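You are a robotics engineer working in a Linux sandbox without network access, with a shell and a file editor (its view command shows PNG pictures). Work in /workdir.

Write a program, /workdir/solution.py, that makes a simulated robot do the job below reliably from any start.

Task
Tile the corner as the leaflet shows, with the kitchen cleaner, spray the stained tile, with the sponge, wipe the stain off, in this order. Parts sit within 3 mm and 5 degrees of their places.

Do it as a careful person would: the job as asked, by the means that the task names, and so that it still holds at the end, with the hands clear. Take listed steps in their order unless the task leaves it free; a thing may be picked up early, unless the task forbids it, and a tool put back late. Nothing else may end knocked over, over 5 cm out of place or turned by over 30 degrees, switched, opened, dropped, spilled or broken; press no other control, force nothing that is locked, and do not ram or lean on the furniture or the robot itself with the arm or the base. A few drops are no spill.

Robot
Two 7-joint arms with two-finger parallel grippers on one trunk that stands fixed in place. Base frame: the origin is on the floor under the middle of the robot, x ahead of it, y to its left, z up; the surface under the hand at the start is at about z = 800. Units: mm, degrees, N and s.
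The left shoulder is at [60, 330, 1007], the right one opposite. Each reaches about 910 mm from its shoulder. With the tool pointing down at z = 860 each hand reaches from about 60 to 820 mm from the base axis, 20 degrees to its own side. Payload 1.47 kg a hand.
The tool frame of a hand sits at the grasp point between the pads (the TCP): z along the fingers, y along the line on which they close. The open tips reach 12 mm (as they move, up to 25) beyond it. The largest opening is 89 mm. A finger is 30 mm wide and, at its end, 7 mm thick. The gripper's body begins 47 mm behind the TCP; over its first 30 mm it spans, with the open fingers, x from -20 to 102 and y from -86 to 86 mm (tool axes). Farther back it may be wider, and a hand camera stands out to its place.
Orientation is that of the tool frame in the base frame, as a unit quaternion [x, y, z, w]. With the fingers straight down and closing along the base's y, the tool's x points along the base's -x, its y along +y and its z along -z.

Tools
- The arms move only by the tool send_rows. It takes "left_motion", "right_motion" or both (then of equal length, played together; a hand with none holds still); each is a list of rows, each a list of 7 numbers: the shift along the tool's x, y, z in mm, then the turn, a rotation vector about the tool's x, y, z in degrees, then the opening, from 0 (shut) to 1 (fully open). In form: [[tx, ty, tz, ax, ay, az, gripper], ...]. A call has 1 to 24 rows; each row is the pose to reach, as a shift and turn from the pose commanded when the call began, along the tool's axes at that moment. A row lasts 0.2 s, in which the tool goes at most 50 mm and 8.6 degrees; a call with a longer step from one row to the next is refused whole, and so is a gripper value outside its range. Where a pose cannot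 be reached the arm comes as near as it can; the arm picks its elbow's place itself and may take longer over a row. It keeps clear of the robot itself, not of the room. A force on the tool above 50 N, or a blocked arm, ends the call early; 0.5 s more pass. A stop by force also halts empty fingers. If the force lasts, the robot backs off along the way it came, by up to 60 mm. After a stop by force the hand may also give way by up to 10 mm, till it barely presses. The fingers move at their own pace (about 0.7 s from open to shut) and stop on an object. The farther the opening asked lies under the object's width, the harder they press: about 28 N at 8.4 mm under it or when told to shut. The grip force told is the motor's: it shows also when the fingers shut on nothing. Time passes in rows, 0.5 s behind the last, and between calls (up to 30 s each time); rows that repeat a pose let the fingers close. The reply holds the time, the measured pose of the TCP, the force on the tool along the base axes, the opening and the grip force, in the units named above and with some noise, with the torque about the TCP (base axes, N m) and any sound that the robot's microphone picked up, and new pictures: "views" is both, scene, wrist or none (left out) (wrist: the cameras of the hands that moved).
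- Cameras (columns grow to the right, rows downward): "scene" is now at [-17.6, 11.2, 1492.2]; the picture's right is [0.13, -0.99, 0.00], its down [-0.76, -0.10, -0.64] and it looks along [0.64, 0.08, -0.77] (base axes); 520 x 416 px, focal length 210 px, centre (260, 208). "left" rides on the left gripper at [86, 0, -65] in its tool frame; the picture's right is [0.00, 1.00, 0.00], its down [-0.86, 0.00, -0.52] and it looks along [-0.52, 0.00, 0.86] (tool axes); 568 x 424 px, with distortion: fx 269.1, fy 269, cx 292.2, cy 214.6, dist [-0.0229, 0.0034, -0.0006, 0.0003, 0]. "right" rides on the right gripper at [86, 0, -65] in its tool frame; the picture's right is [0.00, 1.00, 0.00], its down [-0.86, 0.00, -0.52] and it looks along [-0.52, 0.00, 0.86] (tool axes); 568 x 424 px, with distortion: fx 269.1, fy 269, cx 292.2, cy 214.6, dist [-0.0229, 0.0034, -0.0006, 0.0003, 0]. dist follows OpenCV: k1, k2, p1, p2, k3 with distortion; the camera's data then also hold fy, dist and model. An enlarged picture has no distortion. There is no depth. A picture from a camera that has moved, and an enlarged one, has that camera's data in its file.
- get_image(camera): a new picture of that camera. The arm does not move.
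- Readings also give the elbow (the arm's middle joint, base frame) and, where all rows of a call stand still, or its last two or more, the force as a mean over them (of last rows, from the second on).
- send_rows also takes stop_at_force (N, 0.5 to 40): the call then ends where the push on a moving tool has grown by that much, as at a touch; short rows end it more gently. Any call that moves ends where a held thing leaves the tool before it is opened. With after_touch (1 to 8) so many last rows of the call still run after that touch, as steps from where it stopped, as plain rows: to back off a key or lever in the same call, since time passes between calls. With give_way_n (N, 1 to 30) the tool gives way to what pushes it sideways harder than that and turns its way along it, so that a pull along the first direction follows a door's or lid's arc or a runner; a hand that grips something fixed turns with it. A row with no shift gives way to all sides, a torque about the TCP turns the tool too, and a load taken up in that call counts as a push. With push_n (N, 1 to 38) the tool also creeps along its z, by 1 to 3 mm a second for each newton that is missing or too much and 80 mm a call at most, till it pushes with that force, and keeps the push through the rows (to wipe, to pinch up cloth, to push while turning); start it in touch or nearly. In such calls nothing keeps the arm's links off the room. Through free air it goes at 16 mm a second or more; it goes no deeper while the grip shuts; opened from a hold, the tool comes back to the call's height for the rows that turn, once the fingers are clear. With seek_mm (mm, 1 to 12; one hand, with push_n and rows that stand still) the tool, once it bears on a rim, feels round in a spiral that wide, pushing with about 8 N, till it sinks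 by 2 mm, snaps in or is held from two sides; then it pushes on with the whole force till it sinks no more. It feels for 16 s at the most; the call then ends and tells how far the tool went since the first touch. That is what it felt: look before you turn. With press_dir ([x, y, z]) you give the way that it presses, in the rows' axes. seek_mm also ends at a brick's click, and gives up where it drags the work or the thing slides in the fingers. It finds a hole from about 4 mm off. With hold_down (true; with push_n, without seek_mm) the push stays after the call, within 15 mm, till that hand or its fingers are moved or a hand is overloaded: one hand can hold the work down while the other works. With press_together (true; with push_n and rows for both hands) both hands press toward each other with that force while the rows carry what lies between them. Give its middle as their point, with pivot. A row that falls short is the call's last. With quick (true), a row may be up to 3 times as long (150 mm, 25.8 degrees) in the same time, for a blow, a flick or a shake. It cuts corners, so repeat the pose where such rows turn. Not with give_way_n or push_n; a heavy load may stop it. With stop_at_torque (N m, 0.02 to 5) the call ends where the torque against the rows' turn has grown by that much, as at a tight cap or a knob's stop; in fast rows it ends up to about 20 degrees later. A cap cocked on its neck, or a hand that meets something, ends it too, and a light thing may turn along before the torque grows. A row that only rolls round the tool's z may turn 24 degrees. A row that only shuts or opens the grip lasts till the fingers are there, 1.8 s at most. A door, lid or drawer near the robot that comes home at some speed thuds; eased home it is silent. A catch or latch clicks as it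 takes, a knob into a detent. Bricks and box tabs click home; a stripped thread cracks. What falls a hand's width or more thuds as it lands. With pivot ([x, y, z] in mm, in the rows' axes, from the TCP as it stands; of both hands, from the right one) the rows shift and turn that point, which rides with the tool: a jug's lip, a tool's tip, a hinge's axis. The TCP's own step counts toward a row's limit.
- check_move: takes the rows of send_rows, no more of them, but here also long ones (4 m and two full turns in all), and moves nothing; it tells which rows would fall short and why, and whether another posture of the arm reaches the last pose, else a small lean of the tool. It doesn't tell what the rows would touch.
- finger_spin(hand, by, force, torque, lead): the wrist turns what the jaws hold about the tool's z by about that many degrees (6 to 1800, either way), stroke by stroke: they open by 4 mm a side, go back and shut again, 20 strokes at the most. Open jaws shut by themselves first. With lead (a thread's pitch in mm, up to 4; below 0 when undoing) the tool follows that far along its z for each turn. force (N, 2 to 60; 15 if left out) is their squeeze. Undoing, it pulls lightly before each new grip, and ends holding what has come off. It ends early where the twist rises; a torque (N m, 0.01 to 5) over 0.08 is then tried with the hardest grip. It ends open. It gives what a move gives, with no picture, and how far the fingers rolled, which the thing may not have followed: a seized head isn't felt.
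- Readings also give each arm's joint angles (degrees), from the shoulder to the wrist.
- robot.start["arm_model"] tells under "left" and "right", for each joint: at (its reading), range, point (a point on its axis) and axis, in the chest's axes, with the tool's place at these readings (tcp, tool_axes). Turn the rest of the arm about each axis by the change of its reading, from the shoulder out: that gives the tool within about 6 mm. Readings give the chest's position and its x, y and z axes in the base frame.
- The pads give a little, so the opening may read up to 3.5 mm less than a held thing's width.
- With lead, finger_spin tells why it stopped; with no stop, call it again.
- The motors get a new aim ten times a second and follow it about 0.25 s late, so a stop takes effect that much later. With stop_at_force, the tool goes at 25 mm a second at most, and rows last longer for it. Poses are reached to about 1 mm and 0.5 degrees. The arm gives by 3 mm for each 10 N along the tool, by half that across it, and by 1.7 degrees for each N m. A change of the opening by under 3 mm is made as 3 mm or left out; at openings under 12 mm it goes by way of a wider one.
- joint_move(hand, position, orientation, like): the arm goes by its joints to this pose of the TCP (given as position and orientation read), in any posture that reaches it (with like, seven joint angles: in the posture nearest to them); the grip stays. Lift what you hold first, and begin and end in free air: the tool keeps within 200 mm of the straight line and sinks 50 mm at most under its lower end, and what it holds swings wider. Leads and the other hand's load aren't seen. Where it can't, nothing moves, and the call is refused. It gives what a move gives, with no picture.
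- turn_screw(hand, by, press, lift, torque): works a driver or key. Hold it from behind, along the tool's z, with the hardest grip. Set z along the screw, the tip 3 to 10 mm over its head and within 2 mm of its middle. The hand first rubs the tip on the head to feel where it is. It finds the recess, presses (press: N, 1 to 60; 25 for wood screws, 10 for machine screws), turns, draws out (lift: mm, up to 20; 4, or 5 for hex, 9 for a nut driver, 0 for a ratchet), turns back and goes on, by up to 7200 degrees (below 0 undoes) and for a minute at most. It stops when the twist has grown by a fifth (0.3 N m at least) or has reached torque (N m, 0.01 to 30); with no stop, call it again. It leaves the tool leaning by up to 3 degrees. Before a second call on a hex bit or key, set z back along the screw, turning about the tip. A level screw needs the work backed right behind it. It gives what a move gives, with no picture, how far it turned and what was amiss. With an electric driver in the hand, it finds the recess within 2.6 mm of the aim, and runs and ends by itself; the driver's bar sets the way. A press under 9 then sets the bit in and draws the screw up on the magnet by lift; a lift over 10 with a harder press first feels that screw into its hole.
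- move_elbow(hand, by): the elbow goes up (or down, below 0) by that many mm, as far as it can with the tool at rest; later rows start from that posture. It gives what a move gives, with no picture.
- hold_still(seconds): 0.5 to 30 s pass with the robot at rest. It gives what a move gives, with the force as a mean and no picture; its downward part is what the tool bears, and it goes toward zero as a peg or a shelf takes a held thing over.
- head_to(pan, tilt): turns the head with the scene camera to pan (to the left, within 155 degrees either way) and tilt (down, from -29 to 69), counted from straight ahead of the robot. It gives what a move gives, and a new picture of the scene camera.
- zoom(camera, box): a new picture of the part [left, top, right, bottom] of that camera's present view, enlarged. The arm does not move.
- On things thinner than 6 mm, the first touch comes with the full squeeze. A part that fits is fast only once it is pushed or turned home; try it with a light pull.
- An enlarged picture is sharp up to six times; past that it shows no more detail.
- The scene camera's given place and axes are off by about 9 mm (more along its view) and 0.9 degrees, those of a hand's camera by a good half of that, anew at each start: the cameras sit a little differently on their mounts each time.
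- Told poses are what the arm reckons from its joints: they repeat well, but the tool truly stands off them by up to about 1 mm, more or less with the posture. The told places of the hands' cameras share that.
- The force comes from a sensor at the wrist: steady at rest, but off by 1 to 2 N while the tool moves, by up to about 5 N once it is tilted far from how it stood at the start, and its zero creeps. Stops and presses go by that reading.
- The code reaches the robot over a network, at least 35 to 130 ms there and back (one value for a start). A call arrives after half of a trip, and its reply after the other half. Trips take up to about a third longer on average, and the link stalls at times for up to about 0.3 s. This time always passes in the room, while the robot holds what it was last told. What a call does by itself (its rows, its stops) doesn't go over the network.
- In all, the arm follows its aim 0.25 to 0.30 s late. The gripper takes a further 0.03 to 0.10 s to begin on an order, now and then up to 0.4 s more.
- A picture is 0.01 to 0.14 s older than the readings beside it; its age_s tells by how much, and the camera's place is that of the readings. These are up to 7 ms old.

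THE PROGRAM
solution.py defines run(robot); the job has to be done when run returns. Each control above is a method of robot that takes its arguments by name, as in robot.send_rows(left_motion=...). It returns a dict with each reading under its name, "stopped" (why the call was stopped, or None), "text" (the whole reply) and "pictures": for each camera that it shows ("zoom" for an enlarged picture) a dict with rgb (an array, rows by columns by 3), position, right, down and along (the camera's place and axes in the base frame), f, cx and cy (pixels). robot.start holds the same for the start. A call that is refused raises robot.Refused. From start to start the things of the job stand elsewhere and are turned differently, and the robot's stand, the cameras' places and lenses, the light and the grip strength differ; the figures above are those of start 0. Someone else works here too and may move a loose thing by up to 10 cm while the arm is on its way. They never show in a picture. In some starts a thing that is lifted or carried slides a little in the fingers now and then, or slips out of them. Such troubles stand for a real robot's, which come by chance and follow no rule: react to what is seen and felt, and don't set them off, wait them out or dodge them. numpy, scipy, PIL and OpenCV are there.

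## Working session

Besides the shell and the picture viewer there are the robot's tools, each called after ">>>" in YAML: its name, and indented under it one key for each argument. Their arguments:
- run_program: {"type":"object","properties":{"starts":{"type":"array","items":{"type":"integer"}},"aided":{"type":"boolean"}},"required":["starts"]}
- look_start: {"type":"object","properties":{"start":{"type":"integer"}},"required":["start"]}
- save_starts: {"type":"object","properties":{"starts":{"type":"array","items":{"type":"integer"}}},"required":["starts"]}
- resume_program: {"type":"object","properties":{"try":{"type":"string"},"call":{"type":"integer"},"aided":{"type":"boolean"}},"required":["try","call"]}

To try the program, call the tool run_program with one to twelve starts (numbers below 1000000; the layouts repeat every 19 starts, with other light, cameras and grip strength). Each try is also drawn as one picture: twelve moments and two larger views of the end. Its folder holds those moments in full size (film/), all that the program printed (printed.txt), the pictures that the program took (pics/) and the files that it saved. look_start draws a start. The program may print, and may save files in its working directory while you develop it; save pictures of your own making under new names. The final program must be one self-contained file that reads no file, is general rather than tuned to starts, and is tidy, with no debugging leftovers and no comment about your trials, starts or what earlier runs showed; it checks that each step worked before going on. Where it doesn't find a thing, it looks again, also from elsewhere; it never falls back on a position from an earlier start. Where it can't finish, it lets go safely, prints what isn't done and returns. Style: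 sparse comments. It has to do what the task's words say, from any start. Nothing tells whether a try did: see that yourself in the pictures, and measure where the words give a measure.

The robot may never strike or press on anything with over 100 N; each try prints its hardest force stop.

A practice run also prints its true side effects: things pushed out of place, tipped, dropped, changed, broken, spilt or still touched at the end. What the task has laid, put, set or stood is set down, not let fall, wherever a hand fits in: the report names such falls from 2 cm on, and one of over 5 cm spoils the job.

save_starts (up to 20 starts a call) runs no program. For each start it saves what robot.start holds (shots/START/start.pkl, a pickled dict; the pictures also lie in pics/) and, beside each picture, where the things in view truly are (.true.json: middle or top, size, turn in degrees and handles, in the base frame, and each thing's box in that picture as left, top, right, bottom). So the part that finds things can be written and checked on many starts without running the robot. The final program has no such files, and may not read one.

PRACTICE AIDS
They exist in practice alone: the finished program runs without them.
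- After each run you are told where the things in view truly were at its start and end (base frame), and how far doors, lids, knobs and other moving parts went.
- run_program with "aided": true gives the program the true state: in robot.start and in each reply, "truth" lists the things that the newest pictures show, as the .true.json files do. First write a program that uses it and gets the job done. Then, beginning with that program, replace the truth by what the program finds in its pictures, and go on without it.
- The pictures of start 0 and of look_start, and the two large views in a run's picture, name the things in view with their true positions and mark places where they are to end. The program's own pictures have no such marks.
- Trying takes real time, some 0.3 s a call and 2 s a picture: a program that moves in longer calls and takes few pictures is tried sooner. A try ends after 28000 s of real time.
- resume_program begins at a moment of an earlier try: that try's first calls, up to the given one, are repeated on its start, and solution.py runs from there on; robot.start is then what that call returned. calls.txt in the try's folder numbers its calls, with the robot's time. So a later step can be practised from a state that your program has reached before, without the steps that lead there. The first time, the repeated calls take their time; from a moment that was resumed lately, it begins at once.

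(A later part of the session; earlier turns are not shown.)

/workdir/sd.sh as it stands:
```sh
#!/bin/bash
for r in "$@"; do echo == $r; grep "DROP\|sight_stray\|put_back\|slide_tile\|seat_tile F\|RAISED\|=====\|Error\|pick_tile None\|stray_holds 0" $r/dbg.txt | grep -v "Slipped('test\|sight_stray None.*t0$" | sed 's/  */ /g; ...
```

```bash
cd /workdir; ./sd.sh $(ls -d runs/* | tail -4)
```

```text
== runs/075_start0
 DROP [-147.6 -302.2 43.3] 90 [ -0. -145. -0.]
 DROP [ -95.9 -105.7 70. ] 121 [ -0. -145. -0.]
 S [-103.1 -101.2 -5.1] y91 r12 p0 TRUE [-103.1 -101.6 -3. ] y-89.0 t14 #20
 f-15.3 put_back RAISED Slipped('a stray tile could not be taken') [-81.4 -81.3 124.8] 
 S [-101.1 -100.2 0.6] y92 r13 p1 TRUE [-101. -100.6 -3. ] y-88.0 t13 #22
 f-11.9 put_back RAISED Slipped('a stray tile could not be taken') [ -77.2 -102.5 126. ] 
 S [-100.2 -100.2 0.6] y89 r13 p0 TRUE [-101. -100.6 -3. ] y-91.0 t13 #24
 slide_tile [ -99. -130. 112.4] by [ 1.4 -30. 0. ]
 S [ -98.3 -123.5 -2.1] y90 r12 p-0 TRUE [ -99.3 -123.6 -3. ] y-90.0 t12 #26
 f-17.5 put_back RAISED Slipped('a stray tile could not be taken') [-75.7 -84.3 130.6] 
 S [ -98.3 -123.6 -2.2] y90 r12 p0 TRUE [ -99.3 -123.6 -3. ] y-90.0 t12 #28
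 put_back RAISED Trouble('the right arm could not reach its goal') [-84. -83.2 156.5] 
 recover_tile RAISED Trouble('the right arm could not reach its goal') [-84. -83.2 156.5] 
 tile_floor RAISED Trouble('the right arm could not reach its goal') [-84. -83.2 156.5] 
 put_back(arm, size, taking, putting)
 File "solution.py", line 907, in put_back
== runs/075_start13
 DROP [-22.1 -83. 69.4] 165 [ -0. -145. -0.]
 S [-41.6 -87.5 10.3] y154 r0 p0 TRUE [-41.9 -87.6 9.9] y-26.0 t0 #17
 stray_holds 0
 slide_tile [ 30.5 -89.5 126.8] by [36.6 16. -0. ]
 S [-14.1 -76.8 11.2] y158 r-0 p1 TRUE [-13.9 -76.7 9.9] y-22.0 t0 #19
 stray_holds 0
 slide_tile [-39.4 -91.4 126.2] by [ 11.8 -29.9 -0. ]
 S [ -4.8 -95.8 10.2] y162 r1 p-0 TRUE [ -4.9 -95.7 9.9] y-18.0 t0 #21
 stray_holds 0
 slide_tile [ 41.5 -82.3 127. ] by [ 7.8 25.3 -0. ]
 S [ -2.3 -85.6 10.9] y168 r1 p0 TRUE [ -2.9 -84.7 9.9] y-12.0 t0 #23
 stray_holds 0
 slide_tile [-38.7 -91.2 125.4] by [ 1.6 -13.8 -0. ]
 S [ -1.4 -91.9 10.5] y172 r2 p-0 TRUE [ -1.9 -91.8 9.9] y-8.0 t1 #25
 stray_holds 0
 slide_tile [ 40.8 -83.1 123.4] by [ 2.3 13.8 -0. ]
 S [ -0.3 -91.2 7.8] y-1 r-6 p0 TRUE [ -0.9 -90.8 7.9] y-1.0 t6 #27
 stray_holds 0
 slide_tile [ -0.4 -83.6 119.9] by [ 0.5 7.8 -0. ]
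 S [ 0.3 -86.5 5.7] y0 r-1 p0 TRUE [ 0.1 -86.8 4.9] y0.0 t0 #29
 stray_holds 0
 tile_floor [ -0. -87. -0.] ======
 DROP [ -82.6 -102.1 69.5] 128 [ -0. -145. -0.]
 S [-111.7 -121.9 -10.1] y104 r2 p-7 TRUE [-112. -121.4 -11.1] y-76.0 t8 #33
 f-6.8 put_back RAISED Slipped('a stray tile could not be taken') [-111. -107.4 113.2] 
 S [-108.8 -122.2 -10. ] y101 r-1 p-3 TRUE [-109. -121.4 -11.1] y-79.0 t3 #35
 f-5.6 put_back 
 slide_tile [ -2.6 -149.3 122. ] by [ 0.7 10. 0. ]
 tile_floor [ -0. -145. -0.] ======
 DROP [-30.3 135.2 70.3] 227 [ 0. 87. 0.]
 S [-40.2 151.2 9.9] y63 r-1 p-0 TRUE [-39.7 150.6 10.6] y-118.0 t0 #42
 f0.7 put_back 
 DROP [-80.6 213.8 70.3] -55 [ 0. 87. 0.]
 S [-91.1 230.1 -2. ] y142 r6 p-6 TRUE [-90.7 229.7 -1.4] y-38.0 t9 #47
 f0.2 put_back 
 tile_floor [ 0. 87. 0.] ======
 DROP [ 0.1 144.1 63.8] 180 [ 0. 145. 0.]
 S [-11.7 147.9 9.8] y4 r1 p-0 TRUE [-10.7 147.6 10.6] y-176.0 t0 #54
 f-3.0 put_back 
 DROP [ 0.3 146.6 42.3] 181 [ 0. 145. 0.]
 S [ -2.7 145.4 7.8] y0 r-1 p-3 TRUE [ -1.7 144.6 7.6] y-180.0 t3 #59
 slide_tile [-35.3 140.6 121.8] by [9.9 1.2 0. ]
 tile_floor [ 0. 145. 0.] ======
 tile_floor [38.7 0. 0. ] ======
 DROP [-26.6 192.2 69.2] -22 [0. 0. 0.]
 S [-10.2 218.5 -21.4] y-2 r-1 p3 TRUE [ -9.7 217.6 -18.4] y-2.0 t0 #65
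 f-16.7 put_back RAISED Slipped('a stray tile could not be taken') [ 3.1 219.1 115.4] 
 S [-10.2 218.5 -21.3] y-2 r-1 p2 TRUE [ -9.7 217.6 -18.4] y-2.0 t0 #67
 f-18.3 put_back RAISED Slipped('a stray tile could not be taken') [-35. 221.7 115.7] 
 S [-10.3 218.3 -21.7] y-2 r-0 p3 TRUE [ -9.7 217.6 -18.4] y-2.0 t0 #69
 slide_tile [ 8.2 242.1 97.8] by [18.8 23.3 0. ]
 S [ -9. 219.1 -21.2] y-2 r-0 p1 TRUE [ -8.7 218.6 -18.4] y-2.0 t0 #71
 f-24.5 put_back RAISED Slipped('a stray tile could not be taken') [-93.4 216.6 95.3] 
 S [ -7.8 215. -20.8] y0 r-7 p0 TRUE [ -7.7 214.6 -18.4] y0.0 t0 #73
 f-16.3 put_back RAISED Slipped('a stray tile could not be taken') [-74.8 225.6 106.7] 
 S [ -8.3 216.2 -21.6] y1 r-1 p3 TRUE [ -7.7 215.6 -18.4] y1.0 t0 #75
 slide_tile [ 10.7 239.5 96.9] by [20. 22.3 0. ]
 S [ -6.9 216.9 -21.5] y1 r-0 p2 TRUE [ -6.7 216.6 -18.4] y1.0 t0 #77
 f-25.7 put_back RAISED Slipped('a stray tile could not be taken') [-114.4 214.8 94.1] 
 S [ -6. 216.6 -22.9] y1 r-0 p1 TRUE [ -6.7 215.6 -18.4] y1.0 t0 #79
 f-26.2 put_back RAISED Slipped('a stray tile could not be taken') [-111.1 211.7 95.3] 
 S [ -4.9 216.7 -25. ] y1 r1 p3 TRUE [ -5.7 215.6 -18.4] y1.0 t0 #81
 slide_tile [ 10.9 241.3 98.1] by [16.2 25.3 0. ]
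 S [ -4.9 217. -19.9] y-178 r-1 p1 TRUE [ -5.7 216.6 -18.4] y1.0 t0 #83
 f-19.3 put_back RAISED Slipped('a stray tile could not be taken') [-49.9 212.9 111.5] 
 S [ -4.9 216.9 -20.2] y2 r1 p-1 TRUE [ -5.7 216.6 -18.4] y1.0 t0 #85
 f-17.4 put_back RAISED Slipped('a stray tile could not be taken') [-42.8 214.5 117.2] 
 S [ -5.1 216.9 -19. ] y2 r0 p-1 TRUE [ -5.7 216.6 -18.4] y1.0 t0 #87
 slide_tile [ 24. 222.2 98.9] by [29.6 4.7 0. ]
 DROP [-139.7 19.5 43.6] 269 [0. 0. 0.]
 S [-142.2 -6.6 -12.3] y87 r-4 p1 TRUE [-141.7 -6.3 -10.4] y-93.0 t0 #99
 f0.7 put_back 
 S [-142.6 139.3 -12.6] y89 r1 p-2 TRUE [-142.7 138.7 -10.4] y-90.0 t0 #101
 f-0.4 put_back 
 S [-115.7 269.6 -11. ] y0 r-6 p-2 TRUE [-115.6 269.7 -10.4] y0.0 t0 #103
 slide_tile [-91.5 287. 106.7] by [24.8 16.8 0. ]
 S [-114.7 269.8 -11.1] y0 r-7 p-2 TRUE [-114.6 269.7 -10.4] y0.0 t0 #105
 f-3.5 put_back 
 tile_floor [0. 0. 0.] ======
 pick_tile RAISED Trouble('the right arm could not reach its goal') [-217.2 -306.8 176.3] 
 tile_floor RAISED Trouble('the right arm could not reach its goal') [-217.2 -306.8 176.3] 
== runs/075_start2
 DROP [-149.6 -301.7 70.1] 90 [ -0. -145. -0.]
 DROP [ 2. -97.5 67.5] 182 [ -0. -145. -0.]
 S [ 1.6 -79.3 10.5] y2 r0 p0 TRUE [ 0.8 -79.5 8.8] y2.0 t0 #20
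 stray_holds 0
 slide_tile [ -1.2 -91.9 124.3] by [ -2.1 -12. -0. ]
 S [ 0.1 -83.7 8.4] y-0 r4 p-0 TRUE [ -1.2 -83.5 5.8] y0.0 t6 #22
 stray_holds 0
 slide_tile [ -3.2 -83.1 124.4] by [ 0.9 -10. 0. ]
 slide_tile [ 1.4 -83.5 120.1] by [ -0.5 -10. 0. ]
 tile_floor [ -0. -87. -0.] ======
 slide_tile [ -1.5 -148.6 124. ] by [ 0.4 10. 0. ]
 slide_tile [ -3.3 -149. 124.5] by [ 0.6 10. 0. ]
 slide_tile [ 5. -149.2 123.9] by [-1.4 9.9 0. ]
 slide_tile [ -6.1 -149.2 124.6] by [1.6 9.9 0. ]
 slide_tile [ -11.5 -149. 124.4] by [3.2 9.5 0. ]
 seat_tile False
 S [ 0.6 -147.4 8.8] y0 r-5 p-1 TRUE [ -0.2 -147.5 5.8] y0.0 t6 #26
 stray_holds 0
 slide_tile [ -1.9 -148.9 124.8] by [ 0.4 10. 0. ]
 slide_tile [ 4.5 -148. 120.6] by [-1.2 9.9 0. ]
 tile_floor [ -0. -145. -0.] ======
 DROP [-39.9 149.7 70.1] 242 [ 0. 87. 0.]
 S [-52.4 166.1 10.3] y77 r-2 p0 TRUE [-52.1 165.1 11. ] y-103.0 t0 #30
 f0.3 put_back 
 DROP [-60.3 181.2 69.7] -86 [ 0. 87. 0.]
 S [-74.6 197.4 2.1] y105 r-10 p-17 TRUE [-74.2 197. 2. ] y-75.0 t20 #35
 f-0.5 put_back 
 lay_tile RAISED Slipped('the left hand lost what it held') [-115.9 269.2 57.2] 
 DROP [-116.7 270.2 70.7] -1 [ 0. 87. 0.]
 DROP [-80.3 212.8 69.9] -55 [ 0. 87. 0.]
 S [-91.8 229.4 -1.3] y141 r3 p-7 TRUE [-91.2 229. -1. ] y-39.0 t9 #46
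 f0.4 put_back 
 tile_floor [ 0. 87. 0.] ======
 DROP [-82.7 141.4 70.1] 232 [ 0. 145. 0.]
 S None near [-82.7 141.4 70.1] TRUE [-110.1 149. -10. ] y-101.0 t1
 tile_floor RAISED Trouble('a floor cell could not be filled') [-255.2 126.9 91.3] 
== runs/075_start8
 DROP [-142.7 -120.6 69.8] 90 [ -0. -145. -0.]
 S [-135.7 -156. -0.8] y90 r-0 p-1 TRUE [-136.4 -156.2 -0.9] y-89.0 t0 #17
 stray_holds 0
 slide_tile [-164.9 -161.9 115.4] by [-29.3 -6.5 0. ]
 S [-163.1 -162.1 -1.3] y90 r-2 p1 TRUE [-163.4 -162.2 -0.9] y-90.0 t0 #19
 stray_holds 0
 slide_tile [-164.7 -192.5 115.1] by [ -1.2 -30. 0. ]
 S [-163.5 -192. -1. ] y90 r-3 p-1 TRUE [-163.4 -192.2 -0.9] y-90.0 t0 #21
 stray_holds 0
 slide_tile [-178.7 -166. 110.5] by [-15.2 25.8 0. ]
 S [-200.9 -167.6 -19.8] y88 r-17 p3 TRUE [-201.4 -167.1 -20.9] y-93.0 t20 #24
 stray_holds 0
 slide_tile [-232.4 -171.8 86.3] by [-29.7 -4.5 0. ]
 S [-201.5 -167.5 -19.5] y88 r-15 p3 TRUE [-201.4 -167.1 -20.9] y-93.0 t19 #26
 stray_holds 0
 slide_tile [-207.4 -197.7 96.5] by [ -4.4 -29.7 0. ]
 S [-201.6 -167.8 -19.5] y88 r-15 p3 TRUE [-201.4 -168.1 -20.9] y-93.0 t19 #28
 stray_holds 0
 slide_tile [-217.9 -142.1 91.3] by [-14.6 26.2 0. ]
 S [-201.7 -167.5 -19.5] y88 r-15 p3 TRUE [-201.4 -167.1 -20.9] y-93.0 t19 #30
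 stray_holds 0
 slide_tile [-231.7 -173.6 86.9] by [-29.5 -5.3 0. ]
 S [-201.9 -167.3 -19. ] y88 r-15 p3 TRUE [-202.4 -167.1 -20.9] y-93.0 t19 #32
 stray_holds 0
 slide_tile [-208.4 -197.6 95.5] by [ -5.1 -29.6 0. ]
 S [-202. -168.2 -19.7] y88 r-15 p3 TRUE [-202.4 -168.1 -20.9] y-93.0 t19 #34
 stray_holds 0
 slide_tile [-218.8 -143.1 91.5] by [-15.4 25.8 0. ]
 S [-202.4 -167.4 -18.9] y88 r-16 p3 TRUE [-202.4 -167.1 -20.9] y-93.0 t19 #36
 stray_holds 0
 slide_tile [-232.9 -172.6 87.2] by [-29.5 -5.6 0. ]
 S [-202.4 -167.3 -19.5] y88 r-16 p3 TRUE [-202.4 -167.1 -20.9] y-93.0 t19 #38
 stray_holds 0
 slide_tile [-208.8 -196.7 95.1] by [ -5.1 -29.6 0. ]
 S [-202.5 -168.1 -19.6] y88 r-15 p3 TRUE [-202.4 -168.1 -20.9] y-92.0 t19 #40
 stray_holds 0
 slide_tile [-220.1 -143. 91.8] by [-15.6 25.6 0. ]
 DROP [ -9.9 -80.2 69.7] 173 [ -0. -145. -0.]
 S [-29.1 -86. 10.3] y160 r1 p-0 TRUE [-29.4 -86.2 10.1] y-20.0 t0 #44
 f0.5 put_back 
 tile_floor [ -0. -145. -0.] ======
 DROP [ -0.3 -86.5 42.9] 181 [ -0. -87. -0.]
 S [ 0.1 -86.6 4.9] y0 r-1 p1 TRUE [ -0.4 -87.2 5.1] y0.0 t0 #57
 tile_floor [ -0. -87. -0.] ======
 DROP [-69.1 197.4 70.1] -70 [ 0. 87. 0.]
 S [-78.3 211.9 0.7] y123 r-0 p-12 TRUE [-78.2 212.1 1.2] y-57.0 t13 #61
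 f-0.0 put_back 
 tile_floor [ 0. 87. 0.] ======
 tile_floor RAISED Trouble('a floor cell could not be filled') [-96.4 213.9 236.5] 
```

```bash
cd /workdir; ls; wc -l src/*; cat mk.sh; cat src/a_base.py src/b_arm.py
```

```text
__pycache__
c10.npy
cal.pkl
dv.py
ex.py
ex_all.py
ex_bottle0.py
ex_bottle1.py
ex_drop.py
ex_floor.py
ex_floor2.py
ex_gather.py
ex_sk.py
ex_skirt.py
ex_slow.py
ex_sv.py
fk.py
geo.py
geo2.py
ikfit.py
kin.py
lay.py
lib0.py
lib1.py
lib2.py
mk.sh
mont.py
off.py
pics
runs
sd.sh
shots
sm.sh
sm2.sh
solution.py
src
src_bak_060
src_bak_074
src_old
start0
t.py
t_col.py
t_sp.py
t_stray.py
v
   68 src/a_base.py
  210 src/b_arm.py
   88 src/c_eye.py
  116 src/d_panel.py
   98 src/dbg.py
   97 src/e_faces.py
  129 src/f_things.py
  274 src/m_floor.py
  131 src/n_skirting.py
  218 src/p_cleaner.py
   83 src/q_sponge.py
   32 src/z_run.py
 1544 total
#!/bin/bash
# experiment build: all parts + debug hooks + ex.py;  "final" builds the clean file
if [ "$1" = final ]; then cat src/[a-z]_*.py > solution.py; else cat src/[a-z]_*.py src/dbg.py ex.py > solution.py; fi
python3 -m py_compile solution.py && wc -l solution.py
from contextlib import suppress
from dataclasses import dataclass, replace
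from itertools import chain, product

import cv2
import numpy as np
from scipy import ndimage, optimize
from scipy.spatial.transform import Rotation

X, Y, Z = np.eye(3)


class Trouble(Exception):
    pass


class Slipped(Trouble):
    pass


def vec(*a):
    return np.array(a, float)


def unit(a):
    return a / np.linalg.norm(a, axis=-1, keepdims=True)


def wrap(a, period=360):
    return (a + period / 2) % period - period / 2


def rot(axis, deg):
    return turned(unit(vec(*axis)) * deg)


def turned(by):
    return Rotation.from_rotvec(by, degrees=True).as_matrix()


def turn_of(R):
    return Rotation.from_matrix(R).as_rotvec(degrees=True)


def azimuth(v):
    return np.degrees(np.arctan2(v[1], v[0]))


def level(heading):
    return rot(Z, heading) @ X


def leaning(toward, deg):
    return rot(np.cross(Z, toward), deg)


def tool(heading, pitch=90):
    """Tool axes with the fingers pitched down from that heading and the camera on top."""
    return rot(Z, heading) @ rot(Y, pitch) @ vec((0, 0, 1), (0, -1, 0), (1, 0, 0))


def heading_of(R):
    return azimuth(R[:, 1]) + 90


def tip(opening):
    """How far the fingertips stand beyond the TCP."""
    return np.sqrt(55 ** 2 - (opening / 2 - 9) ** 2) - 30.2


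class Arm:
    """One arm with its camera. Poses are in its work frame: the base's at first, later the panel's."""

    def __init__(self, robot, side):
        self.robot, self.side = robot, side
        self.sign = 1 if side == 'left' else -1
        self.origin, self.axes = np.zeros(3), np.eye(3)
        self.mount, self.neutral = np.zeros(6), np.zeros(3)
        self.read(robot.start)
        self.opening, self.pressing, self.held = self.width, False, None
        self.resync()
        chest = vec(*robot.start['chest axes']).T
        self.shoulder = chest @ robot.start['arm_model'][side]['point'][0] + robot.start['chest position']
        # The last joint tells which way round the wrist is wound.
        wound = -self.sign * (robot.start[side + '_joint angles'][6] - 20)
        self.wound = -wound + wrap(heading_of(self.R) + wound)

    def local(self, p):
        return (vec(*p) - self.origin) @ self.axes

    def rebase(self, origin, yaw):
        turn = rot(Z, yaw)
        self.aim, self.aim_R, self.wound = (self.aim - origin) @ turn, turn.T @ self.aim_R, self.wound - yaw
        self.origin, self.axes = self.origin + self.axes @ origin, self.axes @ turn
        self.read(self.reply)

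    def read(self, reply):
        self.reply = reply
        self.p = self.local(reply[self.side + '_position'])
        self.R = self.axes.T @ Rotation.from_quat(reply[self.side + '_orientation']).as_matrix()
        self.force = vec(*reply[self.side + '_ft_force']) @ self.axes
        self.width = reply[self.side + '_width']
        return reply

    def resync(self):
        self.aim, self.aim_R = self.p.copy(), self.R.copy()

    def short(self):
        return np.linalg.norm(self.p - self.aim) > 6 or np.linalg.norm(turn_of(self.R.T @ self.aim_R)) > 4

    def bearing(self, p):
        return azimuth(p - self.local(self.shoulder))

    def spare(self, p, R):
        """How many mm of reach the arm has left at this pose."""
        hand = R[:, 2]
        flange = p - 150 * hand - self.local(self.shoulder)
        wrist = flange - 97 * hand - 76 * unit(flange - hand * (flange @ hand))
        return 649 - np.linalg.norm(wrist)

    def rows(self, way, step, turn):
        """Short steps through these poses, turning the way that keeps the wrist within its range."""
        rows, p, R = [], self.aim, self.aim_R
        h0 = self.wound + wrap(heading_of(R) - self.wound)
        for goal, G in way:
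            near = h0 if np.linalg.norm(turn_of(R.T @ G)) < 30 else -50 * self.sign
            h1 = near + wrap(heading_of(G) - near)
            lean = rot(Z, -h0) @ R
            rest = turn_of(lean.T @ rot(Z, -h1) @ G)
            n = np.ceil(max(np.linalg.norm(goal - p) / step, (abs(h1 - h0) + np.linalg.norm(rest)) / turn, 1))
            for t in np.arange(1, n + 1) / n:
                h = h0 + (h1 - h0) * t
                rows.append((p + (goal - p) * t, rot(Z, h) @ lean @ turned(rest * t), h))
            p, R, h0 = goal, G, h1
        return rows

    def follow(self, way, opening=None, step=40, turn=8, loose=False, **options):
        """Moves through these poses; True if the touch asked for ended the move."""
        if opening is not None:
            self.opening = opening
        rows = self.rows(way, step, turn)
        for i in range(0, len(rows), 24):
            part = rows[i:i + 24]
            motion = [[*(self.aim_R.T @ (p - self.aim)).tolist(), *turn_of(self.aim_R.T @ R).tolist(),
                       min(float(self.opening) / 89, 1.0)] for p, R, _ in part]
            stopped = self.read(self.robot.send_rows(**{self.side + '_motion': motion}, views='none', **options))['stopped']
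            self.aim, self.aim_R, self.wound = part[-1]
            loaded, self.pressing = self.pressing or 'push_n' in options, 'push_n' in options
            if self.short() and not (stopped or loaded or loose):
                self.read(self.robot.hold_still(seconds=1))
            short = self.short() and not loose
            if stopped or short or loaded:
                self.resync()
            lost = stopped and 'left the tool' in stopped
            if self.held and (lost and self.side + ' hand' in stopped or self.width < 3):
                self.held = None
                raise Slipped(f'the {self.side} hand lost what it held')
            if lost:
                return self.follow(way[-1:] if i else way, None, step, turn, **options)
            if stopped and 'as much as was asked' in stopped:
                return True
            if stopped:
                raise Trouble(f'the {self.side} arm was {stopped}')
            if short and not loaded:
                raise Trouble(f'the {self.side} arm could not reach its goal')
        return False

    def go(self, p, R=None, opening=None, **options):
        return self.follow([(vec(*p), self.aim_R if R is None else R)], opening, **options)

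    def shift(self, by, **options):
        return self.go(self.aim + by, **options)

    def within(self, p, R):
        """This place, or the nearest one toward the shoulder that the arm reaches."""
        inward = unit((self.local(self.shoulder) - p) * (1, 1, 0))
        return next((q for q in (p + inward * d for d in range(0, 400, 10)) if self.spare(q, R) > 15), p)

    def hop(self, p, R, opening=None, height=165):
        """Up, across and down to a pose."""
        if self.aim[2] < height - 30:
            self.follow([(self.within(vec(*self.aim[:2], z), self.aim_R), self.aim_R)
                         for z in sorted({min(self.aim[2] + 100, height), height})])
        self.go(self.within(vec(*p[:2], height), R) if p[2] < height else p, R, opening)
        if p[2] < height:
            self.go(p, step=30)

    def swing(self, p, R, roll=0):
        """Goes through free air by the joints, to arrive with the elbow on top and the forearm rolled about so far."""
        bearing, heading = self.bearing(p - R[:, 2] * 250), wrap(heading_of(R) + 50 * self.sign) - 50 * self.sign
        like = [-self.sign * (bearing + azimuth(self.axes[:, 0])), -20, 0, 110, roll, 70, self.sign * (heading - bearing) - roll]
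        pose = {'position': (self.origin + self.axes @ p).tolist(), 'orientation': Rotation.from_matrix(self.axes @ R).as_quat().tolist()}
        for _ in range(2):
            try:
                stopped = self.read(self.robot.joint_move(hand=self.side, like=vec(*like).tolist(), **pose))['stopped']
            except self.robot.Refused:
                self.go(p, R)
                continue
            self.resync()
            self.wound = heading
            if stopped:
                raise Trouble(f'the {self.side} arm was {stopped}')
            return

    def park(self):
        spot = self.local((300, 450 * self.sign, 1200))
        if np.linalg.norm(self.p - spot) > 20:
            self.hop(spot, tool(-90 * self.sign), 89, spot[2] - 60)
            if abs(self.reply[self.side + '_joint angles'][2]) > 50:
                self.swing(self.aim, self.aim_R)

    def grip(self, opening):
        self.held, closing = None, opening < self.width
        self.go(self.aim, opening=opening, loose=True)
        if closing and self.width > 3 and self.reply[self.side + '_finger_force'] > 3:
            self.held = self.aim, self.aim_R
        return self.width

    def set_down(self, p, R, room=8, height=190):
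        """Carries what it holds over the walls to this pose and lets it go there."""
        self.hop(p + Z * 20, R, height=max(height, p[2] + 100))
        self.touch(p - Z * 3, force=4, step=2)
        self.let_go(room)

    def let_go(self, room=30):
        self.grip(min(self.width + room, 89))
        self.shift(-self.aim_R[:, 2] * 50, step=15)

    def touch(self, goal, R=None, force=3.5, step=1, **options):
        """Goes toward a pose till it touches something."""
        step = max(step, np.linalg.norm(goal - self.aim) / 23.9)
        return self.go(goal, R, step=step, stop_at_force=force, **options)

    def feel(self, way, expected, beyond=3, **options):
        """Touches something about `expected` mm along that way; a stop well short of it is tried again."""
        start = self.aim
        for _ in range(3):
            touched = self.touch(start + way * (expected + beyond), **options)
            if not touched or (self.p - start) @ way > expected - 1.5:
                break
        return touched

    def probe(self, point, R, above=9, beyond=4, wary=False):
        """The height at which the lowest corner of the shut fingers meets something about this point, or None."""
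        corner = R @ vec(*(-np.sign(R[2, :2].round(2)) * (15, 7)), tip(0))
        if self.go(point - corner + Z * above, R, 0, step=20, **({'stop_at_force': 10} if wary else {})):
            self.shift(Z * 20)
            return None
        if not self.feel(-Z, above, beyond):
            return None
        height = self.p[2] + corner[2] - 0.4
        self.shift(Z * above, step=10)
        return height

    def drag(self, p, by, R):
        """Presses down on a thing with the shut fingers at about this pose and slides it."""
        self.go(p + Z * 18, R, 0, step=25)
        if self.touch(p - Z * 8, step=2):
            way = [(self.aim, R)] * 4 + [(self.aim + by, R)] * 4
            # A tile that snaps down into its place can stop the arm by the jolt.
            with suppress(Trouble):
                self.follow(way, step=np.linalg.norm(by) / 15.5, push_n=6, press_dir=(R.T @ -Z).tolist())
        self.shift(Z * 40, step=8)

    def look(self):
        return View(self, self.robot.get_image(camera=self.side)['pictures'][self.side])

    def look_from(self, p, R, opening=89, height=165):
        """Takes a picture from this pose, or from as near to it as the arm reaches."""
        self.hop(self.within(p, R), R, opening, height)
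        return self.look()


def gaze(target, R, distance, up=0):
    """The pose from which a hand's camera has this target in the middle of its picture, or so many degrees above it."""
    return target - R @ (vec(86, 0, -65) + rot(Y, up) @ vec(-0.52, 0, 0.86) * distance), R
```

```bash
cd /workdir; cat src/c_eye.py src/d_panel.py
```

```text
class View:
    """A picture from a hand's camera. Colours are log brightness, red over blue, and green over both."""

    def __init__(self, arm, picture):
        self.arm, self.picture = arm, picture
        self.p, self.R = arm.p, arm.R
        self.told = arm.local(picture['position'])
        self.told_axes = arm.axes.T @ vec(picture['right'], picture['down'], picture['along']).T
        r, g, b = np.log(cv2.GaussianBlur(picture['rgb'].astype('f4'), (0, 0), 0.7) + 6).transpose(2, 0, 1)
        self.colours = np.dstack([(r + g + b) / 3, r - b, g - (r + b) / 2])
        self.free = np.zeros(r.shape, 'u1')
        self.free[3:-3, 3:-3] = 1
        w, z = arm.width / 2, tip(arm.width)
        outline = [(w - 3, z + 3), (w + 12, z + 3), (w + 24, z - 45), (w + 45, z - 62), (w - 22, z - 70), (w - 4, z - 48)]
        for side in (1, -1):
            finger = vec(*[(x, side * y, z) for x in (-17, 17) for y, z in outline])
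            uv = self.project(self.p + finger @ self.R.T).clip(-3000, 3000)
            cv2.fillPoly(self.free, [uv[:6].astype('i4')], 0)
            cv2.fillPoly(self.free, [uv[6:].astype('i4')], 0)
            for i in range(6):
                cv2.fillConvexPoly(self.free, uv[[i, (i + 1) % 6, (i + 1) % 6 + 6, i + 6]].astype('i4'), 0)

    @property
    def eye(self):
        return self.told + self.R @ self.arm.mount[:3]

    def project(self, points):
        pic = self.picture
        q = (points - self.eye) @ (self.R @ turned(self.arm.mount[3:]) @ self.R.T @ self.told_axes)
        x, y = (np.clip(q[..., i] / np.maximum(q[..., 2], 0.1), -3, 3) for i in (0, 1))
        k1, k2, p1, p2, k3 = pic.get('dist', np.zeros(5))
        r = np.minimum(x * x + y * y, 2.5)
        u = x * k + 2 * p1 * x * y + p2 * (r + 2 * x * x)
        v = y * k + 2 * p2 * x * y + p1 * (r + 2 * y * y)
        return np.stack([pic['f'] * u + pic['cx'], pic.get('fy', pic['f']) * v + pic['cy']], -1) - 0.5

    def pixels(self, uv):
        """Colours at a table of picture positions; NaN where the fingers or the border are in the way."""
        uv = uv.astype('f4')
        colours = cv2.remap(self.colours, uv, None, cv2.INTER_LINEAR)
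        colours[cv2.remap(self.free, uv, None, cv2.INTER_NEAREST) == 0] = np.nan
        return colours

    def sample(self, points):
        return self.pixels(self.project(points))

    def profiles(self, points, along, outward, offsets):
        """Colours across lines through these points, with the points' pixels and the lines' normals."""
        uv = self.project(points)
        t = unit(self.project(points + along) - uv + 1e-9)
        n = t[:, ::-1] * (1, -1)
        n *= np.sign(((self.project(points + outward) - uv) * n).sum(1))[:, None]
        across = uv[:, None] + offsets[..., None] * n[:, None]
        return np.mean([self.pixels(across + k * t[:, None]) for k in (-3, -1.5, 0, 1.5, 3)], 0), uv, n

    def scale(self, points):
        return self.picture['f'] / np.maximum((points - self.eye) @ self.told_axes[:, 2], 1)


def grid(centre, yaw, half, step):
    """Level points round a centre; the first index runs along that yaw."""
    a, b = (np.arange(-(h // step), h // step + 1) * step for h in half)
    return centre + a[:, None, None] * level(yaw) + b[:, None] * level(yaw + 90)


def peaks(score, offsets):
    """Where each row is highest, between its samples, and how high."""
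    score = np.nan_to_num(score, nan=-9)
    rows, k = np.arange(len(score)), score.argmax(1).clip(1, score.shape[1] - 2)
    a, b, c = (score[rows, k + i] for i in (-1, 0, 1))
    at = offsets[rows, k] + np.clip((a - c) / (2 * (a - 2 * b + c) - 1e-9), -1, 1) * (offsets[:, 1] - offsets[:, 0])
    return at, np.where((b >= a) & (b >= c) & (np.minimum(a, c) > -9), b, 0)


def softened(misses, scale):
    """Misses weighted so that stray ones count little in a fit."""
    return np.sign(misses) * scale * np.sqrt(np.log1p((misses / scale) ** 2))


def blocked(points, eye, boxes):
    """Which points lie behind one of these upright boxes, each given as its low and high corner."""
    ray = (eye - points)[:, None, None] + 1e-9
    t = (boxes - points[:, None, None]) / ray
    enter, leave = t.min(2).max(-1), t.max(2).min(-1)
    return ((enter < leave) & (leave > 0) & (enter < 1)).any(1)


# The panel's frame: origin in the middle of its floor, x toward the back wall.
PITCH, RIB, BACK, SIDE, WALL_TOP = 116, 5, 69.2, -185, 101
WALLS = vec([(BACK - 2, SIDE - 14, -20), (BACK + 14, 188, WALL_TOP + 2)], [(-72, SIDE - 14, -20), (BACK, SIDE + 2, WALL_TOP + 2)])
WALLS_AND_RACK = vec([(BACK - 2, SIDE, -40), (BACK + 90, 190, WALL_TOP + 2)], [(-75, -362, -40), (BACK + 90, SIDE + 2, WALL_TOP + 2)])
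RIBS = PITCH * vec(*[[(-.5, y, 0), (.5, y, 0)] for y in (-1, -.5, .5, 1, 1.5)],
                   *[[(x, -.5, 0), (x, .5, 0)] for x in (-1 / 6, 1 / 6)], [(-.5, -1.5, 0), (-.5, 1.5, 0)]) + Z * RIB / 3


def on_panel(p):
    return abs(p[0]) < BACK and abs(p[1]) < -SIDE


def hand_clear(p, R, opening):
    """Whether the hand, coming along its fingers to this pose, keeps off the walls and the rack."""
    w, z = opening / 2, tip(opening)
    fingers = [(x, s * y, h) for x in (-16, 16) for s in (1, -1) for y, h in ((w + 8, z), (w + 24, z - 45))]
    body = [(x, s * (w + 45 if x < 30 else 45), -45) for x in (-20, 20, 60, 102) for s in (-1, -0.5, 0, 0.5, 1)]
    return not blocked(p + vec(*fingers, *body) @ R.T, p - R[:, 2] * 2000, WALLS_AND_RACK).any()


def rib_points(spacing):
    points, along = [], []
    for a, b in RIBS:
        length = np.linalg.norm(b - a)
        for s in np.arange(6, length - 5, spacing):
            points.append(a + (b - a) * s / length)
            along.append(unit(b - a))
    return vec(*points), vec(*along)


def spot_panel(view, centre, half):
    """Searches the view for the pattern of the dark ribs: how well it matches, its middle and its yaw."""
    points, along = rib_points(4)
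    best = -1, None, None
    for yaw, height in product(range(-15, 16, 3), (-10, 0, 10)):
        table = grid(centre + Z * height, yaw, half, 2)
        light, score = view.sample(table)[..., 0], 0
        for i in (0, 1):
            lines = np.nan_to_num(np.minimum(np.roll(light, 3, i), np.roll(light, -3, i)) - light, nan=0.02).clip(0, 0.15)
            pattern = np.zeros((61, 177), 'f4')
            pattern[tuple(np.round(points[along[:, i] == 0, :2] / 2 + (30, 88)).astype(int).T)] = 1
            score = score + cv2.filter2D(cv2.GaussianBlur(lines, (0, 0), 1), -1, pattern / pattern.sum() - 1 / pattern.size)
        at = np.unravel_index(score.argmax(), score.shape)
        if score[at] > best[0]:
            best = score[at], table[at], yaw
    return best


def fit_panel(arm, views, origin, yaw, reaches, give=0.05):
    """Fits the panel's pose and the error of the camera's mount to the ribs; also tells the share of them found."""
    points, along = rib_points(7)
    across = np.cross(Z, along)
    state, floor = np.r_[origin, yaw, arm.mount], origin[2]
    for reach in reaches:
        origin, turn, seen = state[:3], rot(Z, state[3]), []
        for view in views:
            placed = origin + points @ turn.T
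            scale = view.scale(placed)
            offsets = np.linspace(-1, 1, 41) * np.maximum(reach * scale, 2)[:, None]
            line = placed, along @ turn.T, across @ turn.T
            _, uv, n = view.profiles(*line, offsets)
            half = sum(abs(((view.project(placed + d) - uv) * n).sum(1)) for d in (across @ turn.T, Z * RIB / 2))[:, None]
            light = np.exp([view.profiles(*line, offsets + d)[0][..., 0] for d in (-half - 1, -half + 1, half - 1, half + 1)])
            at, height = peaks((light[0] - light[1] - light[2] + light[3]) / np.fmax.reduce(light, (0, 2))[:, None], offsets)
            ok = (height > 0.12) & ~blocked(points, (view.eye - origin) @ turn, WALLS)
            seen.append((view, points[ok], (uv + at[:, None] * n)[ok], n[ok] / scale[ok, None]))

        def edges(s):
            arm.mount = s[4:]
            return np.concatenate([((view.project(s[:3] + p @ rot(Z, s[3]).T) - uv) * n).sum(1) for view, p, uv, n in seen])

        def misfit(s):
            return np.r_[softened(edges(s), max(reach / 8, 0.4)), (s[2] - floor) / give, s[4:] / (3, 3, 4, 0.4, 0.4, 0.4)]

        state = optimize.least_squares(misfit, state).x
    return state[:3], state[3], (abs(edges(state)) < 0.7).sum() / len(views) / len(points)


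def register(arm, origin, yaw):
    """Looks at the empty panel from several sides, touches its floor and makes it the arm's work frame, if it is there."""
    def view_from(heading, pitch, distance, side):
        target = origin + level(yaw + 90) * side * arm.sign
        return arm.look_from(*gaze(target, tool(yaw - heading * arm.sign, pitch), distance), height=origin[2] + 130)

    arm.mount = np.zeros(6)
    views = [view_from(180, 90, 300, 40)]
    origin, yaw, share = fit_panel(arm, views, *spot_panel(views[0], origin, (120, 240))[1:], (12, 6, 3), give=30)
    for reach in (25, 4):
        floor = share > 0.6 and arm.probe(origin + level(yaw + 90) * 87 * arm.sign, arm.aim_R, reach, reach)
        if not floor:
            return False
        origin = vec(*origin[:2], floor)
    origin, yaw, _ = fit_panel(arm, views, origin, yaw, (12, 6, 3))
    for stance in ((180, 75, 240, 130), (165, 75, 240, -70), (90, 90, 240, -10), (90, 65, 240, 80), (20, 60, 240, 110)):
        views.append(view_from(*stance))
        origin, yaw, _ = fit_panel(arm, views, origin, yaw, (14, 9, 5, 3))
    origin, yaw, share = fit_panel(arm, views, origin, yaw, (2, 1.5))
    if share < 0.5 or np.linalg.norm(arm.mount[:3]) > 20:
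        arm.mount = np.zeros(6)
        return False
    arm.neutral = np.nanmedian(views[0].sample(grid(origin, yaw, (50, 160), 4)), (0, 1))
    arm.rebase(origin, yaw)
    return True


def find_panel(arm, first=None):
    if first and register(arm, *first):
        return
    for x, y in ((400, 100), (400, -80), (400, 220), (520, 60), (300, 60)):
        view = arm.look_from(vec(x, y, 1150), tool(-170 * arm.sign, 85), height=1150)
        score, origin, yaw = spot_panel(view, vec(x + 50, y, 835), (300, 450))
        if score > 0.05 and register(arm, vec(*origin[:2], 835), yaw):
            return
    raise Trouble('the corner panel was not found')
```

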